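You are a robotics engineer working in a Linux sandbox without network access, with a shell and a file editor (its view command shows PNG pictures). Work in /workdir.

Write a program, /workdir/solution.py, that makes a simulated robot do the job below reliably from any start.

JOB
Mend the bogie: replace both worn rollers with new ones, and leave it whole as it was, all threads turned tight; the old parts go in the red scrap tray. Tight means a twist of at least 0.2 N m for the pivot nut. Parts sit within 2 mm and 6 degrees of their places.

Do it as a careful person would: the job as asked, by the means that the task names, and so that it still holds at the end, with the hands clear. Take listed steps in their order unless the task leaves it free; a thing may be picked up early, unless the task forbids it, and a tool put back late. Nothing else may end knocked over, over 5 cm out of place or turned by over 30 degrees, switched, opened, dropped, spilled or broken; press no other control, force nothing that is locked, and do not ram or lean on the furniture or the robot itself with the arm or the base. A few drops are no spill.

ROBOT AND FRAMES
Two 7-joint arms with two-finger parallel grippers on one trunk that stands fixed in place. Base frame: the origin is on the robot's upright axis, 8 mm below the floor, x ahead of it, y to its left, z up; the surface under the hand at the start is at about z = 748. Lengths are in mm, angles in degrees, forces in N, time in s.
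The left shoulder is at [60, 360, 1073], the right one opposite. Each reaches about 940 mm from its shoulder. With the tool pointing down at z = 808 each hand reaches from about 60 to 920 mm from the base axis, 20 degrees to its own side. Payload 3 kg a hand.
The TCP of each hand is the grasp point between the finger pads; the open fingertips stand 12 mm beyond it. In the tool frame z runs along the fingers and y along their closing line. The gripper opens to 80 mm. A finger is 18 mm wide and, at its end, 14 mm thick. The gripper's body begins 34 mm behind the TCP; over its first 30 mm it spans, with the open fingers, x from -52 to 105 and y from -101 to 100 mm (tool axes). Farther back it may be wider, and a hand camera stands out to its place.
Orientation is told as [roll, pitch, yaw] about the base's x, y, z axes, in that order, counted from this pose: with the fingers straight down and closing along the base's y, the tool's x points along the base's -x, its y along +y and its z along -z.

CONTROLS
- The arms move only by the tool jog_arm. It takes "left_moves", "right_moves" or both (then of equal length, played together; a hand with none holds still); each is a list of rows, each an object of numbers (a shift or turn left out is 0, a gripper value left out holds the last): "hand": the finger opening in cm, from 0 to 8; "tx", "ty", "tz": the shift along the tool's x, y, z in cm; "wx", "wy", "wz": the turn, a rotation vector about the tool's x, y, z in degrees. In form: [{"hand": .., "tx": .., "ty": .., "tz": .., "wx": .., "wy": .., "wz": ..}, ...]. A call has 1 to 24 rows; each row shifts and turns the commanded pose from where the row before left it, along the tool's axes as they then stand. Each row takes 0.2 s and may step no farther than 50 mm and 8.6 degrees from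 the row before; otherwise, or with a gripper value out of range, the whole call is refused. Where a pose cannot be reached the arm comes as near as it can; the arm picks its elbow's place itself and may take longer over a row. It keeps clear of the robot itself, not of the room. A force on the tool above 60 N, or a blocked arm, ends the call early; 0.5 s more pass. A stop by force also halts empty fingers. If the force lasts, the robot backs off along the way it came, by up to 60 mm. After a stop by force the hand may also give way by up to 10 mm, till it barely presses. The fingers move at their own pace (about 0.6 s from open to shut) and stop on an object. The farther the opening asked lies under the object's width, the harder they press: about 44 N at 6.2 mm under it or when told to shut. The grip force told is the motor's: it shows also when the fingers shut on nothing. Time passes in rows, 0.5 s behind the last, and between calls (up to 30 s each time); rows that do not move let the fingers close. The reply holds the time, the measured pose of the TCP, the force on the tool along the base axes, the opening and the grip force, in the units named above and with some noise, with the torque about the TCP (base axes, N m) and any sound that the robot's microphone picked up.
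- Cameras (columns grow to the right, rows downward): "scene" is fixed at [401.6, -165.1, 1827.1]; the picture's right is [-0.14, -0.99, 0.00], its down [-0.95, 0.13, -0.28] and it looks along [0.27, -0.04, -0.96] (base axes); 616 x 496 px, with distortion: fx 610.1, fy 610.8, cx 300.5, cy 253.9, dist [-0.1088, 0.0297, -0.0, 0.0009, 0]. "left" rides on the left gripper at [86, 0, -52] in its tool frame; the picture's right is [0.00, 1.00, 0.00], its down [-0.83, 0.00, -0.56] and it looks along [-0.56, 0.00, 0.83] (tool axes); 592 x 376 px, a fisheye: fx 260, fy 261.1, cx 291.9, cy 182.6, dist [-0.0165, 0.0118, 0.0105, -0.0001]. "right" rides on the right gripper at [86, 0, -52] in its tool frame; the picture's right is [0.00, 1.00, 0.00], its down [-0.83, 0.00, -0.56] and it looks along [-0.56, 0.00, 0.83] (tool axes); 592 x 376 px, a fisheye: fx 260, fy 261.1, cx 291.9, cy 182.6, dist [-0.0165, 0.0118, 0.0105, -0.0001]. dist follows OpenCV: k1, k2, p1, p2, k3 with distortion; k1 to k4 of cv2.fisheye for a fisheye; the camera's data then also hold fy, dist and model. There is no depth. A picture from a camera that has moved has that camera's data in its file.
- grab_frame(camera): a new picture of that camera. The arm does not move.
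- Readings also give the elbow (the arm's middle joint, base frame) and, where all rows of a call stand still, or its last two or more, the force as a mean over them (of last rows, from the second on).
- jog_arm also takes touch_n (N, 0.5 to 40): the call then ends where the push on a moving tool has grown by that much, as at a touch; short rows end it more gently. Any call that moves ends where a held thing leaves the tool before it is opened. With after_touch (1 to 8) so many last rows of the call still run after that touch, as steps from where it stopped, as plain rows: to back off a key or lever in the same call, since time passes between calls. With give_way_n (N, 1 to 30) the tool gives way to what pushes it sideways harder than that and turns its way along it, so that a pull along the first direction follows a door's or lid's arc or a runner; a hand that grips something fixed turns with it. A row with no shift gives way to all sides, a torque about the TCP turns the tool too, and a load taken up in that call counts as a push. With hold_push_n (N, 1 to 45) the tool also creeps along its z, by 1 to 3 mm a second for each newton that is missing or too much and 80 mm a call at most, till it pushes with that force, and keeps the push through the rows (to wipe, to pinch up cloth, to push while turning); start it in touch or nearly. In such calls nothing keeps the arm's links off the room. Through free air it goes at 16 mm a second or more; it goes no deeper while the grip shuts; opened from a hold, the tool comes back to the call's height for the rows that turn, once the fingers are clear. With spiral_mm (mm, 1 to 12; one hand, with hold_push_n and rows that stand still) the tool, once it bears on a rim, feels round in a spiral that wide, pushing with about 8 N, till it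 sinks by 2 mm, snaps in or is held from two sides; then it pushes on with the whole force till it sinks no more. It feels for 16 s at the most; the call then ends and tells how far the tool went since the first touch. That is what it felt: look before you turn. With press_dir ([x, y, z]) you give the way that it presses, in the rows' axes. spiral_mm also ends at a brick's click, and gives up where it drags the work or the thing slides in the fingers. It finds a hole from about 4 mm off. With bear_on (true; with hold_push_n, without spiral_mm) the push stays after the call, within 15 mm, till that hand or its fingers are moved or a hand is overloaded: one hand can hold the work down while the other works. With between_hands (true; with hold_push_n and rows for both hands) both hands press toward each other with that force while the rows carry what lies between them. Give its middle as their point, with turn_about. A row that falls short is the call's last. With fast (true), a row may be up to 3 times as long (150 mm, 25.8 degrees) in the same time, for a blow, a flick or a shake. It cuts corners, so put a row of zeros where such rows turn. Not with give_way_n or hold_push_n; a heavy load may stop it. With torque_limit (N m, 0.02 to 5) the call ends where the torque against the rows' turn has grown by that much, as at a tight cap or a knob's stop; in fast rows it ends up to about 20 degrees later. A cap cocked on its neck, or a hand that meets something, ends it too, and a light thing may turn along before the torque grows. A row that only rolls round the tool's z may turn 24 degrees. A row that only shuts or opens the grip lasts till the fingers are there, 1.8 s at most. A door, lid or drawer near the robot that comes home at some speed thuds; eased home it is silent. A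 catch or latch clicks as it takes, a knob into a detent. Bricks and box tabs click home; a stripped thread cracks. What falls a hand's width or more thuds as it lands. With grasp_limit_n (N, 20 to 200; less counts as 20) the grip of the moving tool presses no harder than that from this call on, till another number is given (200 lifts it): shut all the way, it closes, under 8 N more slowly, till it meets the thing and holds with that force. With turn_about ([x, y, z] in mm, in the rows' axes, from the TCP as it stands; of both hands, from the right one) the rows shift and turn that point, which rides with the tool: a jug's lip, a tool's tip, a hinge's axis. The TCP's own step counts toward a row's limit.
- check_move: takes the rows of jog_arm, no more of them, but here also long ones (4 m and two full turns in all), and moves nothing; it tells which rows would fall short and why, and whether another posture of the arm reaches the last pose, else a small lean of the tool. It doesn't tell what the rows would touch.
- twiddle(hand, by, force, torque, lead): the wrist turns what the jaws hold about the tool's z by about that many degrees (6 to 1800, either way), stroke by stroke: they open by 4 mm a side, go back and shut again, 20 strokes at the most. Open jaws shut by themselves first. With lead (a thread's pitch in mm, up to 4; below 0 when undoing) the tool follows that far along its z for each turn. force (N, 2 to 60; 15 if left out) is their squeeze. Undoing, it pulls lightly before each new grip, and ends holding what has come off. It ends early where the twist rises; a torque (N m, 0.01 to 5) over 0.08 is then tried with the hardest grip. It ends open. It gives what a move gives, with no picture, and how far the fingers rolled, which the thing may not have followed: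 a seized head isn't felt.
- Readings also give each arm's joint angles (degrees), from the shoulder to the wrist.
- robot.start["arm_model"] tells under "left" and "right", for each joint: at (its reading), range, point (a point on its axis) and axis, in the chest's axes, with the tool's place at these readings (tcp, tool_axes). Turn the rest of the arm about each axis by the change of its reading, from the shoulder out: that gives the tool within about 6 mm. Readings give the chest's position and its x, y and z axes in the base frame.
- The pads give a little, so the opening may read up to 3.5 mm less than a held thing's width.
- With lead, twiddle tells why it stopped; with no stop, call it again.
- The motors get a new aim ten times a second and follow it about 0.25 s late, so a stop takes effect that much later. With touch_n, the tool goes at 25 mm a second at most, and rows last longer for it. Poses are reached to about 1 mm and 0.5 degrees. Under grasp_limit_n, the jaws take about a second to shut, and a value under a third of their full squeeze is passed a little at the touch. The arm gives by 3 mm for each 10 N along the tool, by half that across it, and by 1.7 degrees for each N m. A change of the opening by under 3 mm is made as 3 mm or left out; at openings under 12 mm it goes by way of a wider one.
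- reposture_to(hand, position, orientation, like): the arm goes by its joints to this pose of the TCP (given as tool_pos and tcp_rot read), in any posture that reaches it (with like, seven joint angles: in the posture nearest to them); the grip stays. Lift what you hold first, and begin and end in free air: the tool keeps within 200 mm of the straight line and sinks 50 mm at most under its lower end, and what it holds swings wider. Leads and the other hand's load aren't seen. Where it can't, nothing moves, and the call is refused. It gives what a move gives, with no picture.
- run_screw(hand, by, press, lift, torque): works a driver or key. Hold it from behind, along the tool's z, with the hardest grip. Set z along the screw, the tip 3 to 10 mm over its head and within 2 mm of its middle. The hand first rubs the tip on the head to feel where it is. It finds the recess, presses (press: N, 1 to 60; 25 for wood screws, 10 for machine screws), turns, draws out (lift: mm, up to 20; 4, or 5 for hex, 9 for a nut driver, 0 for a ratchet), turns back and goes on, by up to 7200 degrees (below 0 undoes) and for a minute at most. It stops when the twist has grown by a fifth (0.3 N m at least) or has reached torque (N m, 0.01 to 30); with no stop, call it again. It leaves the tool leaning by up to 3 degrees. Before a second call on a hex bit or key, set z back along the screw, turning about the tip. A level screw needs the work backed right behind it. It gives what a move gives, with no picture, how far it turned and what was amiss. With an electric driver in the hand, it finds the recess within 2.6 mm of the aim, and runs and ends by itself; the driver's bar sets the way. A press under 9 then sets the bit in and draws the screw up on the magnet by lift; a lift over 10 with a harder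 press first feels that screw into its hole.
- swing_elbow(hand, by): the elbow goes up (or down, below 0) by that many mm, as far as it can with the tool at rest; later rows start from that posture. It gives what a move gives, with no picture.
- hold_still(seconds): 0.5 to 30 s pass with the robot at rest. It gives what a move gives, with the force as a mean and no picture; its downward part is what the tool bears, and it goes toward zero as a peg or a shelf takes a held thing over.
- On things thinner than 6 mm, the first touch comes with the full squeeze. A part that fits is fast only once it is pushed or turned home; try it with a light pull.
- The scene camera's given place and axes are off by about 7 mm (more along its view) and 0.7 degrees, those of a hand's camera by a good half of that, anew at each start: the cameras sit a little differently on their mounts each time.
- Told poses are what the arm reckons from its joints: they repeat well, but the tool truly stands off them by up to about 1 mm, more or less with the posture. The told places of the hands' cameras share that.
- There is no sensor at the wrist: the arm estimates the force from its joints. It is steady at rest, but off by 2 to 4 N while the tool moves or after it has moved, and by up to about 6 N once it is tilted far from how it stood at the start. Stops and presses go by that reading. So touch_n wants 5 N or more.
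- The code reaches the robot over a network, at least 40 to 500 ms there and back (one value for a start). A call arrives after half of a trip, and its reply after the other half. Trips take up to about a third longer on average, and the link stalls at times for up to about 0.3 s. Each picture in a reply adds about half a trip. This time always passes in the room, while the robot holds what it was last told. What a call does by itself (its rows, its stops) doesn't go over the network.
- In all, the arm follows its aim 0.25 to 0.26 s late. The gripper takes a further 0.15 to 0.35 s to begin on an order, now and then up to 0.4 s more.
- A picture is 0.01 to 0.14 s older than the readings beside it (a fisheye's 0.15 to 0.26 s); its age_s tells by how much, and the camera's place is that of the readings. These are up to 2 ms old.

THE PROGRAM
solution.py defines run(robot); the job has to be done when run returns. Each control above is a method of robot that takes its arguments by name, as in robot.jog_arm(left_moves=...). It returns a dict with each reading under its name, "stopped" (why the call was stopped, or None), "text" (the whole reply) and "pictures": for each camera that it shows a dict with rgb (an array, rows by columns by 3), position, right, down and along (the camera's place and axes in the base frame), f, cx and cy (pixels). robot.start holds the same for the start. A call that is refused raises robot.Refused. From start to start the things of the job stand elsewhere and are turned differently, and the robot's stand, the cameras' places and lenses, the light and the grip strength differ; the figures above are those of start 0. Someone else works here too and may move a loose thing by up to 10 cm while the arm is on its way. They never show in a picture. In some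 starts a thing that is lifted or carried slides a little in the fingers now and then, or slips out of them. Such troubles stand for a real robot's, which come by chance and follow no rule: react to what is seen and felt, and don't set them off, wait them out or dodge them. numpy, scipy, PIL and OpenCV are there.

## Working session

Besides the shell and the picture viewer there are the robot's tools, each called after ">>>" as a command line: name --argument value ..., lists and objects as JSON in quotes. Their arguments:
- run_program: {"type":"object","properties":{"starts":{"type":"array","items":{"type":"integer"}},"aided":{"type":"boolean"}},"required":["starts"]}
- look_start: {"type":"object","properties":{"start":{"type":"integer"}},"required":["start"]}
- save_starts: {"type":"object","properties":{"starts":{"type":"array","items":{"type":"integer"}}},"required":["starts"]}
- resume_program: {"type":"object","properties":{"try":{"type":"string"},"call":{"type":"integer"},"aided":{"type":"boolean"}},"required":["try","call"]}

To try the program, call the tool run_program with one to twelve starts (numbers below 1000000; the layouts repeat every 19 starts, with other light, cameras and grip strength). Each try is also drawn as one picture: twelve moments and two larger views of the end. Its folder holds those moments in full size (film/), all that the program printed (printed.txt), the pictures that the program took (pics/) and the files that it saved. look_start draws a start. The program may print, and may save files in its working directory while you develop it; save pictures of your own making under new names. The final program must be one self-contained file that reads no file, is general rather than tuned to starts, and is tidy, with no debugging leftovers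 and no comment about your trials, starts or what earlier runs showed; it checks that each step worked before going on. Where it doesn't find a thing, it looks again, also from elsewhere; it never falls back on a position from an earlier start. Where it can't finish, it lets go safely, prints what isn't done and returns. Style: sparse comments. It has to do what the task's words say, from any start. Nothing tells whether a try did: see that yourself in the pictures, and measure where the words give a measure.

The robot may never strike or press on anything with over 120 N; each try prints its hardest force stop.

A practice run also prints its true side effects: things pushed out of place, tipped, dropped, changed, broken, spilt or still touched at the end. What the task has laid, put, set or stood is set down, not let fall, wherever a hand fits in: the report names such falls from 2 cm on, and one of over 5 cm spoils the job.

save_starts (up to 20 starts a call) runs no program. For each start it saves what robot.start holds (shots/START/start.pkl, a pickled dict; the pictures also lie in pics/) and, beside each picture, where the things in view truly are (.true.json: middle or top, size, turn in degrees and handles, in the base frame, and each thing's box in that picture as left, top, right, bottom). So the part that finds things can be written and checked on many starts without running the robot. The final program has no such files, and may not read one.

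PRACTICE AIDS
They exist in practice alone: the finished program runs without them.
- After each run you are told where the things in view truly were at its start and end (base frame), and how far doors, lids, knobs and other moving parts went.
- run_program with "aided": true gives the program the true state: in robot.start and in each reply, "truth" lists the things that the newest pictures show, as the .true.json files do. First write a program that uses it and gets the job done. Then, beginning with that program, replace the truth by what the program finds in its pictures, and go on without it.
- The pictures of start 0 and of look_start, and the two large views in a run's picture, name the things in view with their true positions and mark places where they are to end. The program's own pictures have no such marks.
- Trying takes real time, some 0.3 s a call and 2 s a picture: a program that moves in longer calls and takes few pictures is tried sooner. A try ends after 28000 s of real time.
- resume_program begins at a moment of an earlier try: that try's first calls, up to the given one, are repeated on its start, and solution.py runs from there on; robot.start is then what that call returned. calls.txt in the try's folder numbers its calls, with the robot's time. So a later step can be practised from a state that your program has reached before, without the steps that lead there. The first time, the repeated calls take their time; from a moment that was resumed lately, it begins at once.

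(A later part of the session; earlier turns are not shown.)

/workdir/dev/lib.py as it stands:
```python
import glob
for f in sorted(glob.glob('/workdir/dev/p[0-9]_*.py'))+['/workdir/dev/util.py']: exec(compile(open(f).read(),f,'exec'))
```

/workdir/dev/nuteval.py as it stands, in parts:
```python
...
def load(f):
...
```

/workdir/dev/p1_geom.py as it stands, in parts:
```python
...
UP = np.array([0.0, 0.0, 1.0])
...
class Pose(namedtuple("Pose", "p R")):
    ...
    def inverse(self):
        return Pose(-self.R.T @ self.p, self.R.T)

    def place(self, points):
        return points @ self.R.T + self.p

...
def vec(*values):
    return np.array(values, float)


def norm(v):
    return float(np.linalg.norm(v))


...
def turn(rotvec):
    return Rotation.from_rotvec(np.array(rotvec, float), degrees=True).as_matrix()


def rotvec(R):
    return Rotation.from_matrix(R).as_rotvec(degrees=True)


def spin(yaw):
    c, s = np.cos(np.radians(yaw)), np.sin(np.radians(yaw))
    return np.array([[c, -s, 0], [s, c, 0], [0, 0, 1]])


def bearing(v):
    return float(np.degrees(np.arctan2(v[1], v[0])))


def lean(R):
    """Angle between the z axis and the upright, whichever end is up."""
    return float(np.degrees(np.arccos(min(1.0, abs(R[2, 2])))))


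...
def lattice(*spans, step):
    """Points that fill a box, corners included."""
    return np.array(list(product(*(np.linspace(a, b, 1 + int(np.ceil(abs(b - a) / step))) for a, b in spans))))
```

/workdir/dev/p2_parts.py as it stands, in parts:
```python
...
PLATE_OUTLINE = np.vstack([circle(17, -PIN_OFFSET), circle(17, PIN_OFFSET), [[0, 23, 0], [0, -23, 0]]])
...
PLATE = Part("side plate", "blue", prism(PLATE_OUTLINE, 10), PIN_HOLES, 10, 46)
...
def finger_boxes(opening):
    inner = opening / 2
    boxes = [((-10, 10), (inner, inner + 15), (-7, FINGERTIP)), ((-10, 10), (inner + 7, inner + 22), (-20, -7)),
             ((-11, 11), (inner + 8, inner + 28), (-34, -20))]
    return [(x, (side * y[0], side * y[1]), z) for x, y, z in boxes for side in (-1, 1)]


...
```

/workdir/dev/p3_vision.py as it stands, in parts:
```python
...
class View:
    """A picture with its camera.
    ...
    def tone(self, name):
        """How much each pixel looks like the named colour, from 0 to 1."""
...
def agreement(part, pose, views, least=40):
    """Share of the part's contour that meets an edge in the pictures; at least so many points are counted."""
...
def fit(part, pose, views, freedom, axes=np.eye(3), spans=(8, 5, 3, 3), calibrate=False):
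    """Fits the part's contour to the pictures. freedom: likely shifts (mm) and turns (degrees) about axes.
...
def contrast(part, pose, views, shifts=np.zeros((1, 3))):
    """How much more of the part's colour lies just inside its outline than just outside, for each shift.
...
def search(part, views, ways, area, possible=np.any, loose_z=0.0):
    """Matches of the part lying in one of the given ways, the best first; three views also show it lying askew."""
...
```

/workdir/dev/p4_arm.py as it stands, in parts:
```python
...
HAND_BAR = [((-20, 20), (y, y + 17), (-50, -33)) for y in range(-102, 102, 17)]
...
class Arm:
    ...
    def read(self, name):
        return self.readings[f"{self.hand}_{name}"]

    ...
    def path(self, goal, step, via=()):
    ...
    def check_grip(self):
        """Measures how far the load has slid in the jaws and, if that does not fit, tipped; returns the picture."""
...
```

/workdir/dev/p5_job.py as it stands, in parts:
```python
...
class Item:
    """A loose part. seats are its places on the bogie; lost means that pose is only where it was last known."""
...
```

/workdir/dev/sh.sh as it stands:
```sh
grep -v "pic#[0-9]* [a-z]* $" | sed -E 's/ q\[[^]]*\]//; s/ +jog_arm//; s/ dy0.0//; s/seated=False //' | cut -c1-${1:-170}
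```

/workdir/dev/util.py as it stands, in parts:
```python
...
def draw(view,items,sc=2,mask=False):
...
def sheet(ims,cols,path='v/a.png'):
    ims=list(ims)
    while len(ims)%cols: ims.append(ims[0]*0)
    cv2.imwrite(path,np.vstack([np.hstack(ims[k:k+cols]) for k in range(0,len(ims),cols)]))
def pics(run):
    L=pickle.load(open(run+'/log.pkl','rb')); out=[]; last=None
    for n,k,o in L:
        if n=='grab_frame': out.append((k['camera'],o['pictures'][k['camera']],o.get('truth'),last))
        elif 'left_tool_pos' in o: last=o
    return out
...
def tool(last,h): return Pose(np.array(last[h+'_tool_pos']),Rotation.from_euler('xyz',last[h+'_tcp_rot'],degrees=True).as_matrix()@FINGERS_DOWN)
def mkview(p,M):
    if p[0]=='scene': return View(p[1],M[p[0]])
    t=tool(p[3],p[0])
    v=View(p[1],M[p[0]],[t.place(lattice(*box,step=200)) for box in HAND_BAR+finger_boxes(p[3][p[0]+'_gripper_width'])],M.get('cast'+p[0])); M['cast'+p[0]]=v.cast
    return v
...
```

```bash
cd /workdir; grep -n "measure_bogie" runs/054_start515/trace.txt; awk '/transfer side plate/{n++} n>=2' runs/054_start515/trace.txt | sh dev/sh.sh 190 | head -50
```

```text
30:-- measure_bogie [775.6 -38.5 834.6] y83.9 l0.0 ag0.92 co0.61 ERR [0.6 -0.5 0.6] dy-0.1 tilt0 mounts [-1.35 -1.46 -2.72 0.14 0.32 0.34] [2.76 -0.71 3.41 -0.82 0.23 0.22] helper ag 0.90
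>> transfer side plate
>> pick side plate
-- best_grip right [596.0 -78.8 744.1] yaw 90 tilt 0
173 t495 r [770.4 -86.0 930.1] [-0.5 -9.7 54.1] w79.8 F[-1 -1 0]  
174 t498 r [595.9 -79.3 930.8] [-0.2 -0.2 89.7] w79.8 F[0 -0 0]  
-- follow side plate True [596.3 -78.8 735.6] y89.5 l0.0 ag1.00 co0.62 ERR [0.3 0.2 0.6] dy0.5 tilt0
176 t500 r [595.7 -78.7 798.9] [0.0 -0.2 89.6] w70.7 F[0 -1 0]  
-- follow side plate True [596.0 -78.7 735.6] y89.5 l0.0 ag0.94 co0.65 ERR [0.0 0.3 0.6] dy0.5 tilt0
178 t502 r [596.5 -78.5 786.3] [0.1 0.3 89.1] w70.7 F[-1 -0 0]  
179 t506 r [596.4 -78.0 744.5] [0.1 -0.2 89.5] w70.7 F[-0 0 1] {'touch_n': 7} 
-- follow side plate True [596.1 -79.2 735.6] y89.5 l0.0 ag0.62 co0.56 ERR [0.1 -0.2 0.6] dy0.5 tilt0
181 t508 r [596.4 -78.0 744.6] [0.1 -0.1 89.5] w45.2 F[-1 0 1]  
182 t510 r [596.6 -79.3 756.7] [0.1 -0.2 89.5] w45.2 F[0 0 -6]  
>> put 
183   pic#44 right side plate [596 -80 747] y-91 t0
-- check_grip held [0.6 -0.4 8.5] [-0.3 -179.9 -0.2] | [597.0 -79.8 748.2] y89.7 l0.1 ag0.69 co0.61 ERR [1.0 0.2 1.2] dy0.7 tilt0
184 t513 r [774.8 -36.1 882.7] [-0.1 -0.1 84.1] w45.2 F[-0 -1 -2]  
185   pic#45 right side plate [775 -37 874] y-96 t0
-- check_grip held [0.2 -0.4 8.9] [-0.4 -179.9 -0.2] | [775.2 -36.3 873.8] y84.4 l0.2 ag0.39 co0.59 ERR [0.2 0.7 -0.2] dy0.4 tilt0
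186 t516 r [775.4 -38.9 883.4] [0.4 -0.2 83.6] w45.2 F[1 0 -4]  
187 t519 r [775.5 -38.0 843.7] [-0.1 0.0 83.6] w45.3 F[0 2 -2] {'touch_n': 7} STOP r 12: touch
188 t520 r [775.3 -39.0 843.8] [-0.1 0.0 83.6] w71.3 F[-1 1 0]  
189 t522 r [775.6 -39.0 868.5] [-0.1 0.0 83.6] w71.3 F[-2 2 2]  
190 t524 r [775.0 -38.6 908.5] [-0.1 0.0 83.6] w71.3 F[0 0 1]  
191   pic#46 right side plate [775 -39 834] y-96 t0
-- sits_at side plate True [776.0 -38.1 833.9] y83.6 l0.0 ag0.93 co0.65 ERR [1.0 0.9 -0.1] dy-0.4 tilt0
>> tighten 
>> transfer pivot nut
>> pick pivot nut
-- best_grip right [637.3 41.3 744.9] yaw -1 tilt 0
192 t526 r [774.8 -38.2 930.0] [-0.1 0.0 83.6] w71.3 F[-0 1 -1]  
193 t530 r [637.6 42.3 931.1] [-0.1 0.3 -1.3] w50.3 F[0 1 0]  
194 t532 r [638.3 40.4 800.3] [0.1 -0.4 -0.7] w50.3 F[1 1 0]  
-- follow pivot nut True [635.6 42.0 738.1] y120.2 l0.0 ag0.71 co0.50 ERR [-1.4 0.0 0.1] dy0.2 tilt0
196 t534 r [635.5 42.2 787.1] [0.1 0.0 0.2] w50.3 F[2 -0 -0]  
197 t537 r [635.3 41.9 744.2] [0.1 0.1 0.2] w50.3 F[-1 0 0] {'touch_n': 7} 
198 t539 r [635.5 42.3 744.4] [-0.3 0.1 0.2] w24.4 F[-1 0 0]  
199 t541 r [635.4 42.2 757.5] [-0.3 0.1 0.2] w24.4 F[0 0 -0]  
>> put 
200   pic#48 right pivot nut [636 42 751] y-120 t0
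-- check_grip held [-0.2 -0.0 6.4] [155.6 89.8 -0.1] | [635.6 42.1 751.1] y120.2 l0.0 ag0.76 co0.54 ERR [-0.4 0.1 0.1] dy0.2 tilt0
201 t544 r [775.5 -39.3 884.7] [0.0 0.2 23.6] w24.4 F[-0 0 -1]  
202   pic#49 right pivot nut [776 -39 878] y-97 t0
-- check_grip held [-0.3 -0.1 6.0] [155.6 89.8 -0.1] | [775.8 -39.3 878.7] y143.6 l0.3 ag0.77 co0.57 ERR [-0.2 -0.3 0.7] dy0.6 tilt0
203 t547 r [775.1 -38.4 870.6] [-0.1 -0.1 23.9] w24.4 F[-0 1 0] {'touch_n': 7} STOP r 6: touch
204 t549 r [774.3 -38.5 865.8] [-0.2 0.0 24.0] w24.5 F[-10 -2 13] {'hold_push_n': 14} 
205 t551 r [774.3 -38.5 865.8] [-0.2 0.0 24.0] w50.5 F[-1 2 -0]  
206 t553 r [775.1 -38.4 882.3] [-0.2 0.0 24.0] w50.5 F[-2 1 -1]  
207 t554 r [774.2 -38.4 890.4] [-0.2 0.0 24.0] w50.5 F[-1 -0 -0]  
208 t556 r [774.4 -38.6 930.5] [-0.2 0.0 24.0] w50.5 F[-1 2 2]  
```

```bash
cd /workdir; cat > dev/t.py <<'E'
import sys; sys.path.insert(0,'dev')
from lib import *
from PIL import Image
r='runs/054_start515'; ps=pics(r); M=pickle.load(open(r+'/state.pkl','rb'))['mounts']
v0=mkview([p for p in ps if p[0]=='right'][0],M)
p=ps[45]; v=mkview(p,M); t=tool(p[3],'right'); cam=t.inverse()@Pose(v.told,v.axes)
class A(Arm):
    def __init__(s): pass
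    pose=None; opening=45.2
    def look(s):
        return View(s.pic,M['right'],[s.pose.place(lattice(*b,step=200)) for b in HAND_BAR+finger_boxes(45.2)],v0.cast)
a=A(); a.load=Item(PLATE,t); a.held=Pose(vec(0.5,0,8.7),turn([0,180,0])); ims=[]
for n in (202,205,206,208,210,212):
    pic=json.load(open(f'runs/053_start515/pics/{n}_right.json')); pic['rgb']=np.array(Image.open(f'runs/053_start515/pics/{n}_right.png').convert('RGB'))
    w=View(pic,M['right'],(),v0.cast); a.pic=pic; a.pose=Pose(w.told,w.axes)@cam.inverse()
    v=a.check_grip(); P=a.pose@a.held
    print(n,a.pose.p,a.held.p,rotvec(a.held.R),agreement(PLATE,P,[v]),contrast(PLATE,P,[v]))
    if n<208: ims.append(draw(v,[(PLATE,P)],2,mask=True)[150:750,340:840])
p=ps[45]; v=mkview(p,M); ims.append(draw(v,[(PLATE,tool(p[3],'right')@Pose(vec(.2,-.4,8.9),turn([-.4,-179.9,-.2])))],2,mask=True)[150:750,340:840])
sheet(ims,4)
E
python3 dev/t.py
```

```text
202 [617.05  41.63 754.82] [ 0.88 -0.33  7.87] [  -0.39 -180.      0.  ] 0.6338028169014085 [0.61]
205 [774.99 -37.71 882.3 ] [-0.02 -0.41  8.61] [  -0.28 -180.      0.  ] 0.3873239436619718 [0.56]
206 [774.99 -37.71 882.3 ] [-0.07 -0.48  8.71] [  -0.15 -180.      0.  ] 0.4154929577464789 [0.59]
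208 [774.99 -37.71 882.3 ] [-0.17 -0.54  8.81] [  -0.09 -180.      0.  ] 0.39436619718309857 [0.6]
210 [774.99 -37.71 882.3 ] [-0.22 -0.57  8.81] [  -0. -180.    0.] 0.39436619718309857 [0.6]
212 [774.99 -37.71 882.3 ] [-0.28 -0.58  8.88] [   0.01 -179.99    0.  ] 0.39436619718309857 [0.6]
```

View /workdir/v/a.png

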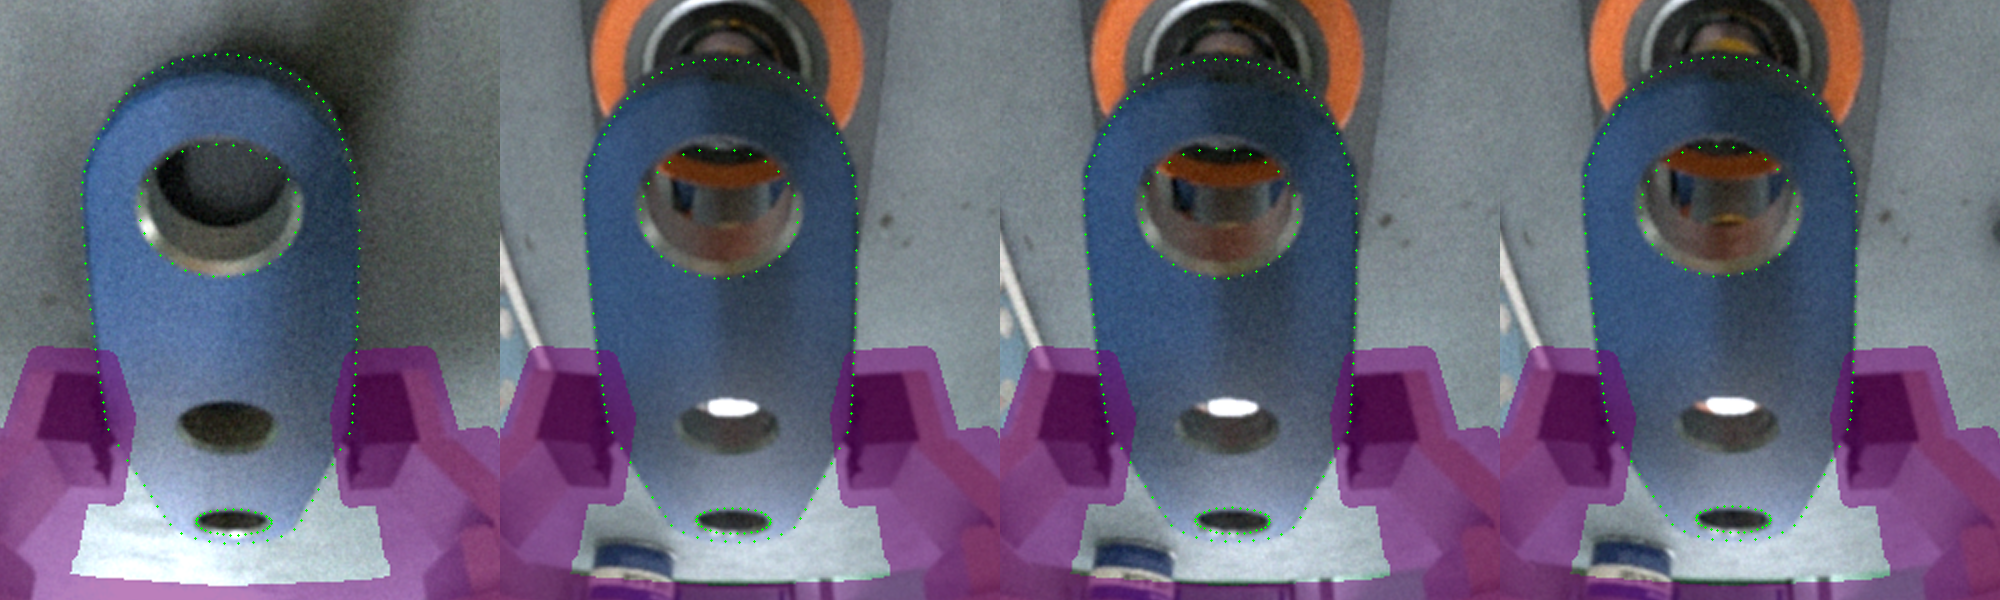

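```bash
cd /workdir; python3 - <<'E'
s=open('dev/t.py').read()
s=s[:s.index('a=A()')]
open('dev/grip515.py','w').write(s+'''
def load(n):
    pic=json.load(open(f'runs/053_start515/pics/{n:03d}_right.json')); pic['rgb']=np.array(Image.open(f'runs/053_start515/pics/{n:03d}_right.png').convert('RGB')); return pic
v0=View(load(8),M['right']); print(v0.cast,M['castright'])
M0=M['right'].copy()
''')
E
cat > dev/t.py <<'E'
import sys; sys.path.insert(0,'dev')
from grip515 import *
rng=np.random.default_rng(0)
for k in range(14):
    M['right'][:]=M0+rng.normal(size=6)*[.3,.3,.6,.1,.1,.1]
    a=A(); a.load=Item(PLATE,t); a.held=Pose(vec(rng.normal()*.7,0,8.7+rng.normal()*.7),turn([0,180,0])); out=[]
    for n in (202,205,206):
        pic=load(n); w=View(pic,M['right'],(),v0.cast); a.pic=pic; a.pose=Pose(w.told,w.axes)@cam.inverse()
        v=a.check_grip(); P=a.pose@a.held; out+=[a.held.p,'l%.0f ag%.2f co%.2f |'%(lean(P.R),agreement(PLATE,P,[v]),contrast(PLATE,P,[v])[0])]
    print(*out)
im=draw(v,[],2); tn=cv2.cvtColor(cv2.resize((v.tone('blue')*255).astype(np.uint8),None,fx=2,fy=2),cv2.COLOR_GRAY2BGR); b=cv2.resize(np.clip(v.rgb[:,:,::-1]*1.2,0,255).astype(np.uint8),None,fx=2,fy=2)
sheet([b[:,200:1000],tn[:,200:1000]],2)
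E
python3 dev/t.py
```

```text
Traceback (most recent call last):
  File "/workdir/dev/t.py", line 2, in <module>
    from grip515 import *
  File "/workdir/dev/grip515.py", line 15, in <module>
    v0=View(load(8),M['right']); print(v0.cast,M['castright'])
            ~~~~^^^
  File "/workdir/dev/grip515.py", line 14, in load
    pic=json.load(open(f'runs/053_start515/pics/{n:03d}_right.json')); pic['rgb']=np.array(Image.open(f'runs/053_start515/pics/{n:03d}_right.png').convert('RGB')); return pic
                  ~~~~^^^^^^^^^^^^^^^^^^^^^^^^^^^^^^^^^^^^^^^^^^^^^^
FileNotFoundError: [Errno 2] No such file or directory: 'runs/053_start515/pics/008_right.json'
```

View /workdir/v/a.png

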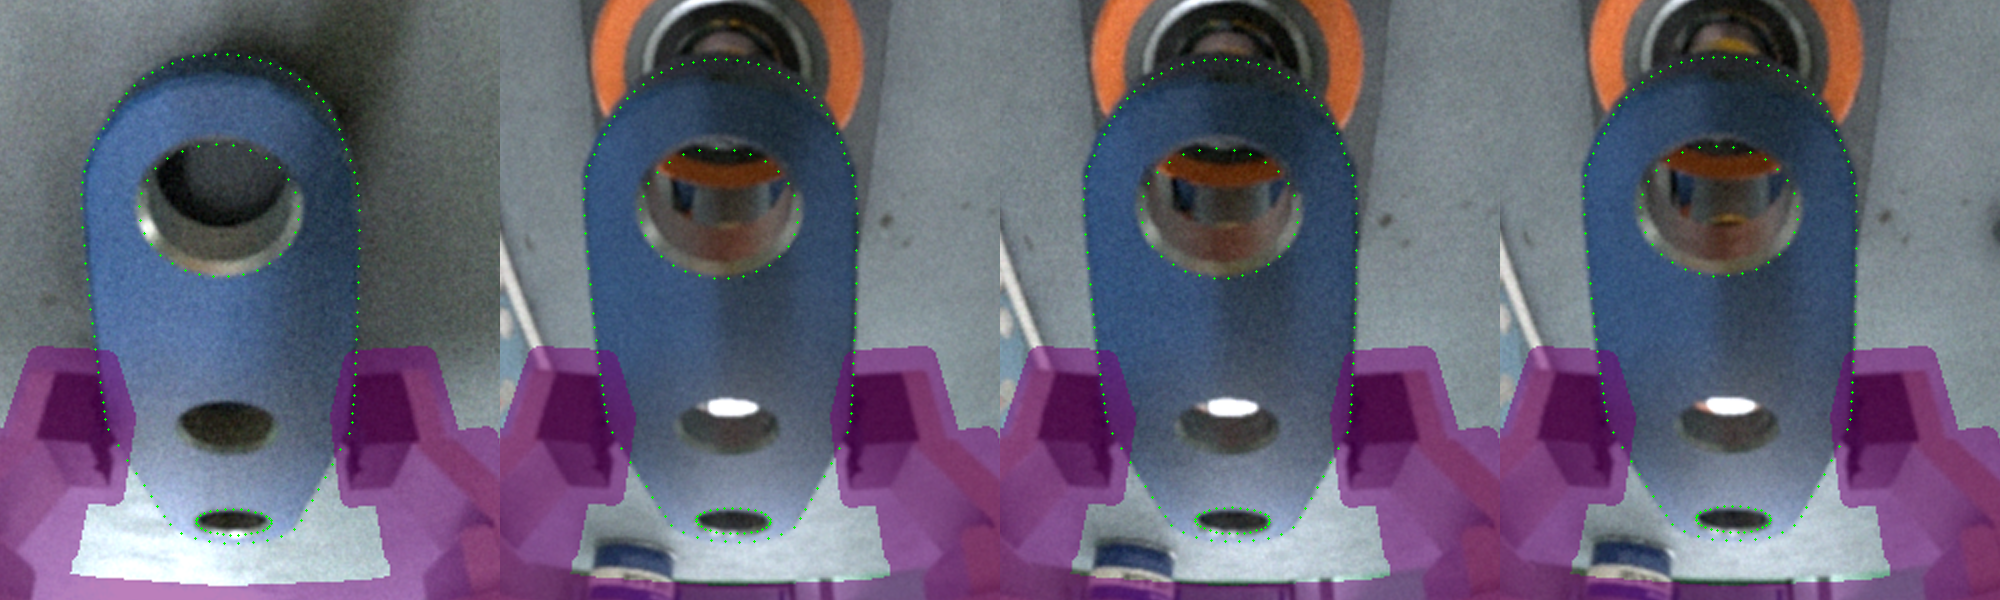

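```bash
cd /workdir; n=$(ls runs/053_start515/pics | grep right.png | sed -n 2p | cut -c1-3); sed -i "s/load(8)/load($((10#$n)))/" dev/grip515.py; python3 dev/t.py
```

```text
[-0.08  0.03] [-0.08  0.03]
[ 0.76 -0.37  8.19] l0 ag0.61 co0.61 | [-0.17 -0.45  8.94] l0 ag0.39 co0.56 | [-0.23 -0.53  9.04] l0 ag0.42 co0.59 |
[ 1.14 -0.37  8.03] l0 ag0.54 co0.61 | [ 0.62 -0.49  8.32] l0 ag0.40 co0.56 | [ 0.62 -0.64  8.36] l0 ag0.42 co0.59 |
[ 0.81 -0.46  8.35] l0 ag0.61 co0.61 | [ 0.04 -0.56  8.92] l0 ag0.39 co0.55 | [-0.   -0.65  9.02] l0 ag0.42 co0.58 |
[ 0.87 -0.23  7.55] l0 ag0.63 co0.61 | [ 0.09 -0.31  8.18] l0 ag0.38 co0.56 | [ 0.05 -0.37  8.26] l0 ag0.40 co0.59 |
[ 0.72 -0.39  7.94] l0 ag0.61 co0.61 | [-0.16 -0.48  8.61] l0 ag0.39 co0.56 | [-0.22 -0.57  8.71] l0 ag0.42 co0.59 |
[ 0.23 -0.44  8.26] l0 ag0.60 co0.61 | [-0.69 -0.55  8.98] l0 ag0.39 co0.55 | [-0.78 -0.65  9.12] l0 ag0.41 co0.59 |
[ 0.3  -0.12  7.73] l0 ag0.60 co0.63 | [-0.61 -0.11  8.55] l0 ag0.39 co0.55 | [-0.69 -0.12  8.64] l0 ag0.42 co0.58 |
[ 1.11 -0.28  7.04] l0 ag0.63 co0.61 | [ 0.15 -0.35  7.84] l0 ag0.38 co0.56 | [ 0.09 -0.41  7.94] l0 ag0.40 co0.59 |
[ 0.53 -0.26  8.8 ] l0 ag0.63 co0.61 | [-0.44 -0.23  9.66] l0 ag0.39 co0.55 | [-0.46 -0.2   9.71] l0 ag0.42 co0.58 |
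[ 0.32 -0.25  8.75] l0 ag0.63 co0.61 | [-0.59 -0.33  9.52] l0 ag0.39 co0.55 | [-0.65 -0.4   9.61] l0 ag0.41 co0.58 |
[ 1.04 -0.32  7.74] l0 ag0.58 co0.61 | [ 0.23 -0.44  8.35] l0 ag0.39 co0.56 | [ 0.16 -0.58  8.45] l0 ag0.41 co0.59 |
[ 0.68 -0.46  7.62] l0 ag0.60 co0.61 | [ 0.73 -0.54 -1.98] l13 ag0.61 co0.59 | [ 0.88 -0.5  -2.08] l13 ag0.59 co0.62 |
[ 1.24 -0.28  7.29] l0 ag0.61 co0.61 | [ 0.42 -0.37  7.96] l0 ag0.39 co0.56 | [ 0.39 -0.46  8.03] l0 ag0.40 co0.59 |
[ 1.32 -0.39  7.96] l0 ag0.60 co0.61 | [ 0.6  -0.49  8.51] l0 ag0.39 co0.56 | [ 0.57 -0.57  8.58] l0 ag0.42 co0.59 |
```

View /workdir/v/a.png

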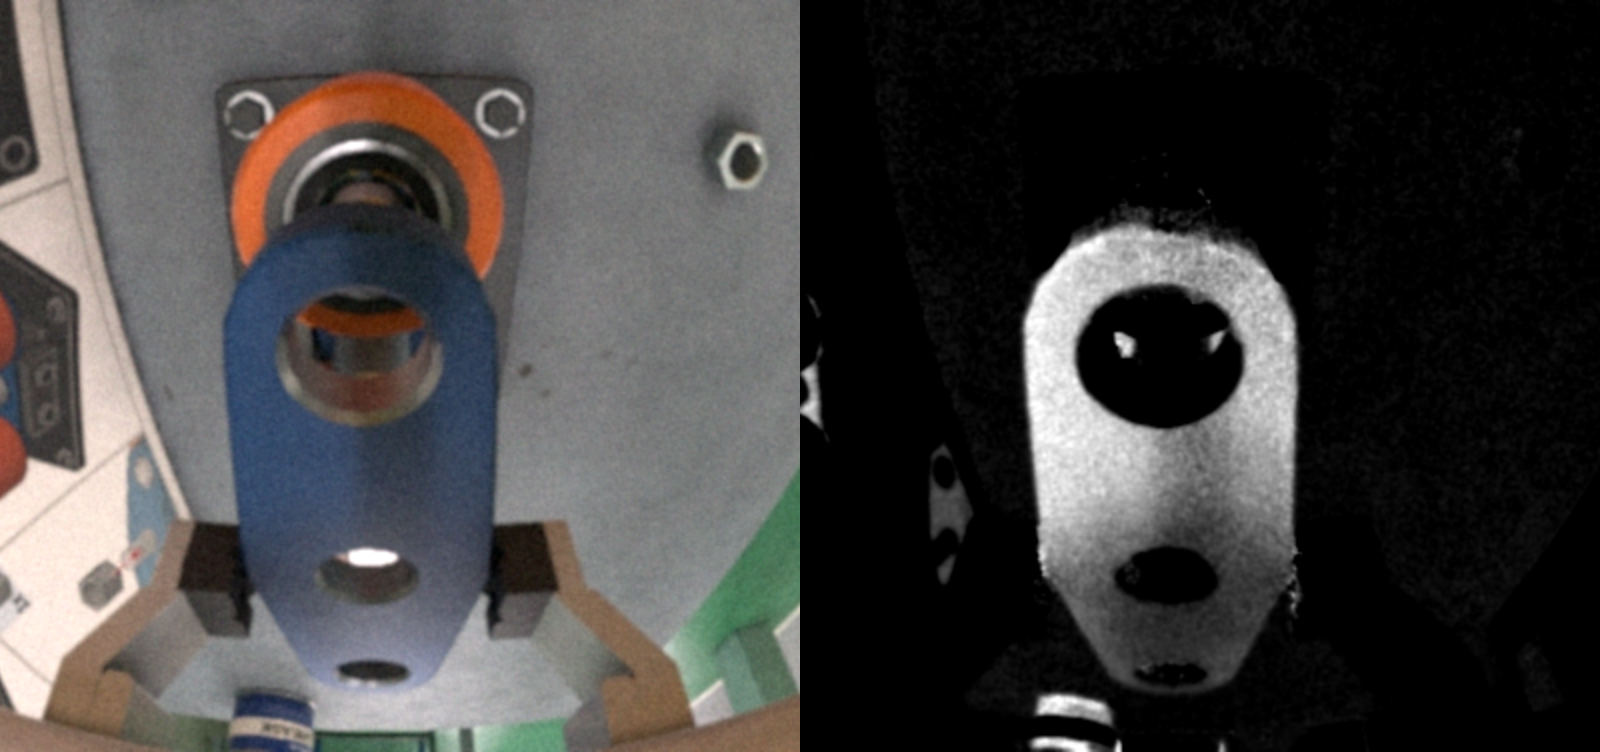

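```bash
cd /workdir; cat > dev/t.py <<'E'
import sys; sys.path.insert(0,'dev')
from lib import *
import re
low={}
for f in sorted(glob.glob('runs/0[2-5]*/trace.txt')):
    prev=None; part=None
    for l in open(f):
        if l.startswith('>> pick'): part=l[8:].strip(); prev=None; g=None
        m=re.search(r'best_grip .* tilt (\d+)',l)
        if m: g=float(m[1])
        m=re.search(r'follow .* l([0-9.]+) ag',l)
        if m: L=float(m[1])
        m=re.search(r'check_grip held \[(.*?)\] \[(.*?)\] .* l([0-9.]+) ag([0-9.]+)',l)
        if m:
            R=turn([float(x) for x in m[2].split()]); t=re.search(r'tilt(\d+)',l)
            low.setdefault(part,[]).append(float(m[4]))
            ch=prev is not None and norm(rotvec(prev.T@R))>2.5
            bad=t and abs(min(float(t[1]),180-float(t[1]))-float(m[3]))>4
            first=prev is None and g is not None and abs(lean(R)-g)>2.5 and part=='side plate'
            if (ch or bad or first) and part!='pivot nut': print(f[5:-10],part[:4],'CH'*ch,'BAD'*bool(bad),'FIRST'*first,l[19:].strip()[:150])
            prev=R
for k,v in low.items(): print(k,len(v),np.percentile(v,[0,1,5,25,50]))
E
python3 dev/t.py
```

```text
022_start0 side   FIRST [25.9 0.4 23.8] [-90.1 -0.6 0.6] | [559.3 -187.5 847.9] y-150.5 l59.8 ag0.98 co0.97 ERR [-1.7 1.5 -2.1] dy-0.5 tilt60
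023_start13 new   BAD  [-11.2 0.1 7.4] [-93.9 93.9 -49.0] | [587.0 -115.9 859.4] y-0.2 l0.2 ag0.38 co0.62 ERR [-0.0 9.1 0.4] dy0.0 tilt25
023_start13 new   BAD  [-11.9 0.2 6.4] [-93.9 93.9 -49.0] | [586.7 -117.6 789.0] y0.1 l0.1 ag0.38 co0.58 ERR [-0.3 10.4 -0.0] dy0.0 tilt25
023_start13 new   BAD  [-12.5 0.2 6.6] [-93.9 93.9 -49.0] | [587.7 -118.0 773.0] y0.1 l0.1 ag0.45 co0.56 ERR [-0.3 11.0 -0.0] dy0.0 tilt25
023_start13 new   BAD  [-12.6 0.3 7.3] [-93.9 93.9 -49.0] | [587.6 -199.5 848.0] y-0.3 l0.2 ag0.39 co0.55 ERR [-0.4 10.5 -1.0] dy0.0 tilt25
023_start13 new   BAD  [-12.5 0.2 7.0] [-93.9 93.9 -49.0] | [587.2 -197.9 788.3] y0.1 l0.1 ag0.41 co0.53 ERR [-0.8 10.1 -0.7] dy0.0 tilt25
023_start13 new   BAD  [-12.9 0.3 6.8] [-93.9 93.9 -49.0] | [587.1 -197.7 772.6] y-0.0 l0.1 ag0.47 co0.55 ERR [0.1 10.3 -0.4] dy0.0 tilt25
023_start13 new   BAD  [-12.7 0.4 8.0] [-93.9 93.9 -49.0] | [586.9 -198.0 847.3] y-120.1 l0.2 ag0.41 co0.56 ERR [7.9 -4.0 -1.7] dy0.0 tilt24
023_start13 new   BAD  [-12.9 0.5 7.0] [-93.9 93.9 -49.0] | [588.0 -198.3 789.1] y-120.1 l0.3 ag0.39 co0.57 ERR [8.0 -4.3 -0.9] dy0.0 tilt25
023_start13 new   BAD  [-12.8 0.4 8.1] [-93.9 93.9 -49.0] | [587.2 -197.6 771.9] y-120.1 l0.3 ag0.45 co0.61 ERR [8.2 -3.6 -1.1] dy0.0 tilt25
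023_start13 new   BAD  [-12.7 0.3 7.7] [-93.9 93.9 -49.0] | [587.0 -118.7 849.3] y-119.9 l0.3 ag0.36 co0.56 ERR [8.0 -4.7 -0.7] dy0.0 tilt24
023_start13 new   BAD  [-12.6 0.3 7.6] [-93.9 93.9 -49.0] | [587.4 -119.0 788.1] y-119.9 l0.3 ag0.38 co0.60 ERR [8.4 -4.0 -0.9] dy0.0 tilt24
023_start13 new   BAD  [-13.0 0.5 7.9] [-93.9 93.9 -49.0] | [587.8 -118.3 771.8] y-119.9 l0.3 ag0.41 co0.58 ERR [7.8 -4.3 -1.2] dy0.0 tilt24
023_start28 side   FIRST [0.1 0.3 8.2] [0.6 179.9 0.1] | [614.9 -245.2 812.0] y30.3 l0.4 ag0.74 co0.81 ERR [-0.1 0.8 2.0] dy0.3 tilt0
025_start28 side  BAD  [24.8 -0.1 12.5] [1.7 179.8 0.2] | [775.4 -105.7 870.3] y91.5 l0.1 ag0.59 co0.71 ERR [-0.6 0.3 -2.7] dy0.5 tilt5
025_start28 side  BAD  [24.5 -0.1 13.4] [-0.1 179.8 0.2] | [775.2 -105.2 873.9] y89.3 l0.1 ag0.56 co0.71 ERR [0.2 0.8 -3.1] dy-0.7 tilt5
028_start37 side   FIRST [-29.1 0.0 15.9] [-0.2 -160.6 0.2] | [772.2 -212.6 886.7] y84.6 l4.7 ag0.72 co0.28
028_start37 side CH   [-21.5 0.0 31.4] [0.3 -143.9 0.3] | [772.4 -222.9 868.3] y83.9 l16.6 ag0.85 co0.46
029_start50 side CH BAD  [1.5 -0.1 -2.5] [-0.0 167.3 0.2] | [768.6 -54.1 899.2] y92.5 l12.4 ag0.73 co0.66 ERR [-0.4 -1.1 10.2] dy-0.5 tilt0
036_start158 side CH   [0.5 -0.6 10.2] [-179.4 6.3 -0.2] | [745.7 52.3 871.7] y97.1 l0.3 ag0.93 co0.84 ERR [-0.3 1.3 0.7] dy-0.9 tilt1
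040_start302 side CH   [0.2 -0.0 11.9] [-6.1 179.8 0.3] | [744.1 -15.4 879.1] y85.6 l0.0 ag0.50 co0.65 ERR [0.1 0.6 0.1] dy0.6 tilt0
pivot nut 595 [0.5  0.51 0.6  0.79 0.87]
worn roller 352 [0.61 0.66 0.72 0.83 0.89]
new roller 365 [0.36 0.39 0.67 0.85 0.93]
side plate 326 [0.   0.13 0.47 0.58 0.81]
```

```bash
cd /workdir; cat > dev/plateset.py <<'E'
import sys; sys.path.insert(0,'dev')
from lib import *
import re,os
out=[]
for f in sorted(glob.glob('runs/0[2-5]*/trace.txt')):
    r=f[:-10]
    if not os.path.exists(r+'/log.pkl') or os.path.getsize(r+'/log.pkl')>2e8 or r<'runs/025': continue
    lines=open(f).read().split('\n'); ps=None; part=None
    for i,l in enumerate(lines):
        if l.startswith('>> pick'): part=l[8:].strip()
        m=re.search(r'check_grip held \[(.*?)\] \[(.*?)\] .* l([0-9.]+) ag([0-9.]+)',l)
        if not m or part!='side plate': continue
        if float(m[4])>0.66 and float(m[3])<2: continue
        if ps is None:
            ps=pics(r); M=pickle.load(open(r+'/state.pkl','rb'))['mounts']
            for h in('left','right'): mkview([p for p in ps if p[0]==h][0],M)
        k=int(re.search(r'pic#(\d+)',lines[i-1])[1]); p=ps[k]
        out.append((r[5:],k,(p[0],p[1],p[2],{a:b for a,b in p[3].items() if a!='pictures'}),M,Pose(vec(*m[1].split()),turn([float(x) for x in m[2].split()]))))
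pickle.dump([(a,b,c,d,tuple(e)) for a,b,c,d,e in out],open('dev/plates.pkl','wb')); print(len(out))
E
python3 dev/plateset.py; cat > dev/plateeval.py <<'E'
import sys; sys.path.insert(0,'dev')
from lib import *
D=pickle.load(open('dev/plates.pkl','rb'))
FACE=PLATE._replace(hull=PLATE_OUTLINE+UP*5)
def best(parts,held,t,view,offsets,freedom):
    o=[]
    for part in parts:
        for k,(x,z,pitch) in enumerate([(0,0,0),*offsets]):
            p=fit(part,t@Pose(vec(x,0,z),turn([0,pitch,0]))@held,[view],freedom,t.R,spans=(14,10,6,4,3))
            o.append((agreement(part,p,[view])+0.05*(k==0),p,part is not parts[0]))
    return max(o,key=lambda a:a[0])
slides=[(0,z,0) for z in range(-1,6,2)]; tips=list(product((-9,0,9),(0,9),range(-24,25,12)))
R=[]
for r,k,p,M,held in D:
    held=Pose(*held); v=mkview(p,M); t=tool(p[3],p[0]); tr=[x for x in (p[2] or []) if x['name']=='side plate']
    if lean((t@held).R)>2 and lean((t@held).R)<30: held=Pose(vec(held.p[0],0,8.7),t.R.T@spin(bearing((t@held).R[:,0])))
    a=best([PLATE],held,t,v,slides,[.7,.3,4,.1,.1,1]); b=best([PLATE,FACE],held,t,v,slides,[.7,.3,4,.1,.1,1]); c=best([PLATE],held,t,v,tips,[4,.4,4,.5,6,3])
    e=lambda q:(q[1].p-tr[0]['centre']) if tr else np.full(3,np.nan)
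    R.append([a[0],b[0],c[0],c[0]-a[0],c[0]-b[0],*e(a),*e(b)])
    if c[0]-a[0]>0.13 or a[0]<0.5: print(r,k,'%.2f %.2f%s %.2f'%(a[0],b[0],'F'*b[2],c[0]),e(a).round(1),e(b).round(1),e(c).round(1),'l%.0f'%lean(c[1].R),tr and tr[0]['tilt'])
print(np.nanpercentile(R,[0,5,50,95,100],axis=0))
E
time python3 dev/plateeval.py
```

```text
97
028_start31 45 0.49 0.57F 0.48 [nan nan nan] [nan nan nan] [nan nan nan] l0 []
028_start32 38 0.55 0.58F 0.71 [nan nan nan] [nan nan nan] [nan nan nan] l8 []
028_start37 42 0.52 0.52 0.76 [nan nan nan] [nan nan nan] [nan nan nan] l6 []
028_start37 44 0.14 0.14 0.38 [nan nan nan] [nan nan nan] [nan nan nan] l23 []
028_start37 45 0.20 0.20 0.41 [nan nan nan] [nan nan nan] [nan nan nan] l26 []
028_start37 46 0.21 0.21 0.54 [nan nan nan] [nan nan nan] [nan nan nan] l20 []
028_start37 47 0.25 0.28F 0.30 [nan nan nan] [nan nan nan] [nan nan nan] l14 []
029_start48 14 0.47 0.57F 0.55 [0.2 0.7 0.5] [ 0.3 -0.4 -0.7] [0.3 0.6 8.1] l10 0
029_start48 49 0.49 0.57F 0.51 [0.3 0.8 0.3] [ 0.2 -0.3 -0.8] [0.1 0.3 7.4] l9 180
051_start414 49 0.58 0.58 0.72 [0.2 0.5 0.2] [0.2 0.5 0.2] [0.2 0.1 7. ] l9 0
051_start416 15 0.47 0.56F 0.56 [ 0.3 -0.1 -0. ] [ 0.4 -1.6 -1. ] [ 0.3 -1.3  9.2] l11 0
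051_start416 40 0.47 0.56F 0.57 [-0.4  0.6 -0.4] [-0.3 -0.8 -1.2] [-0.4 -0.1  7.6] l10 0
054_start515 45 0.44 0.53F 0.54 [ 0.3  0.8 -0.2] [ 0.2 -0.5 -1.3] [0.2 0.  8.5] l11 0
[[ 0.14  0.14  0.3  -0.04 -0.16 -0.77 -2.02 -3.15 -1.01 -2.4  -3.15]
 [ 0.46  0.52  0.51 -0.01 -0.09 -0.64 -0.63 -1.22 -0.64 -1.44 -1.57]
 [ 0.58  0.61  0.61  0.01 -0.01 -0.01  0.47  0.23 -0.02 -0.25 -0.19]
 [ 0.68  0.71  0.72  0.14  0.13  0.7   1.22  1.05  0.66  0.96  1.04]
 [ 0.75  0.84  0.76  0.32  0.32  1.06  1.8   1.94  1.06  1.35  1.94]]
real	0m31.153s
user	0m31.265s
sys	0m0.084s
```

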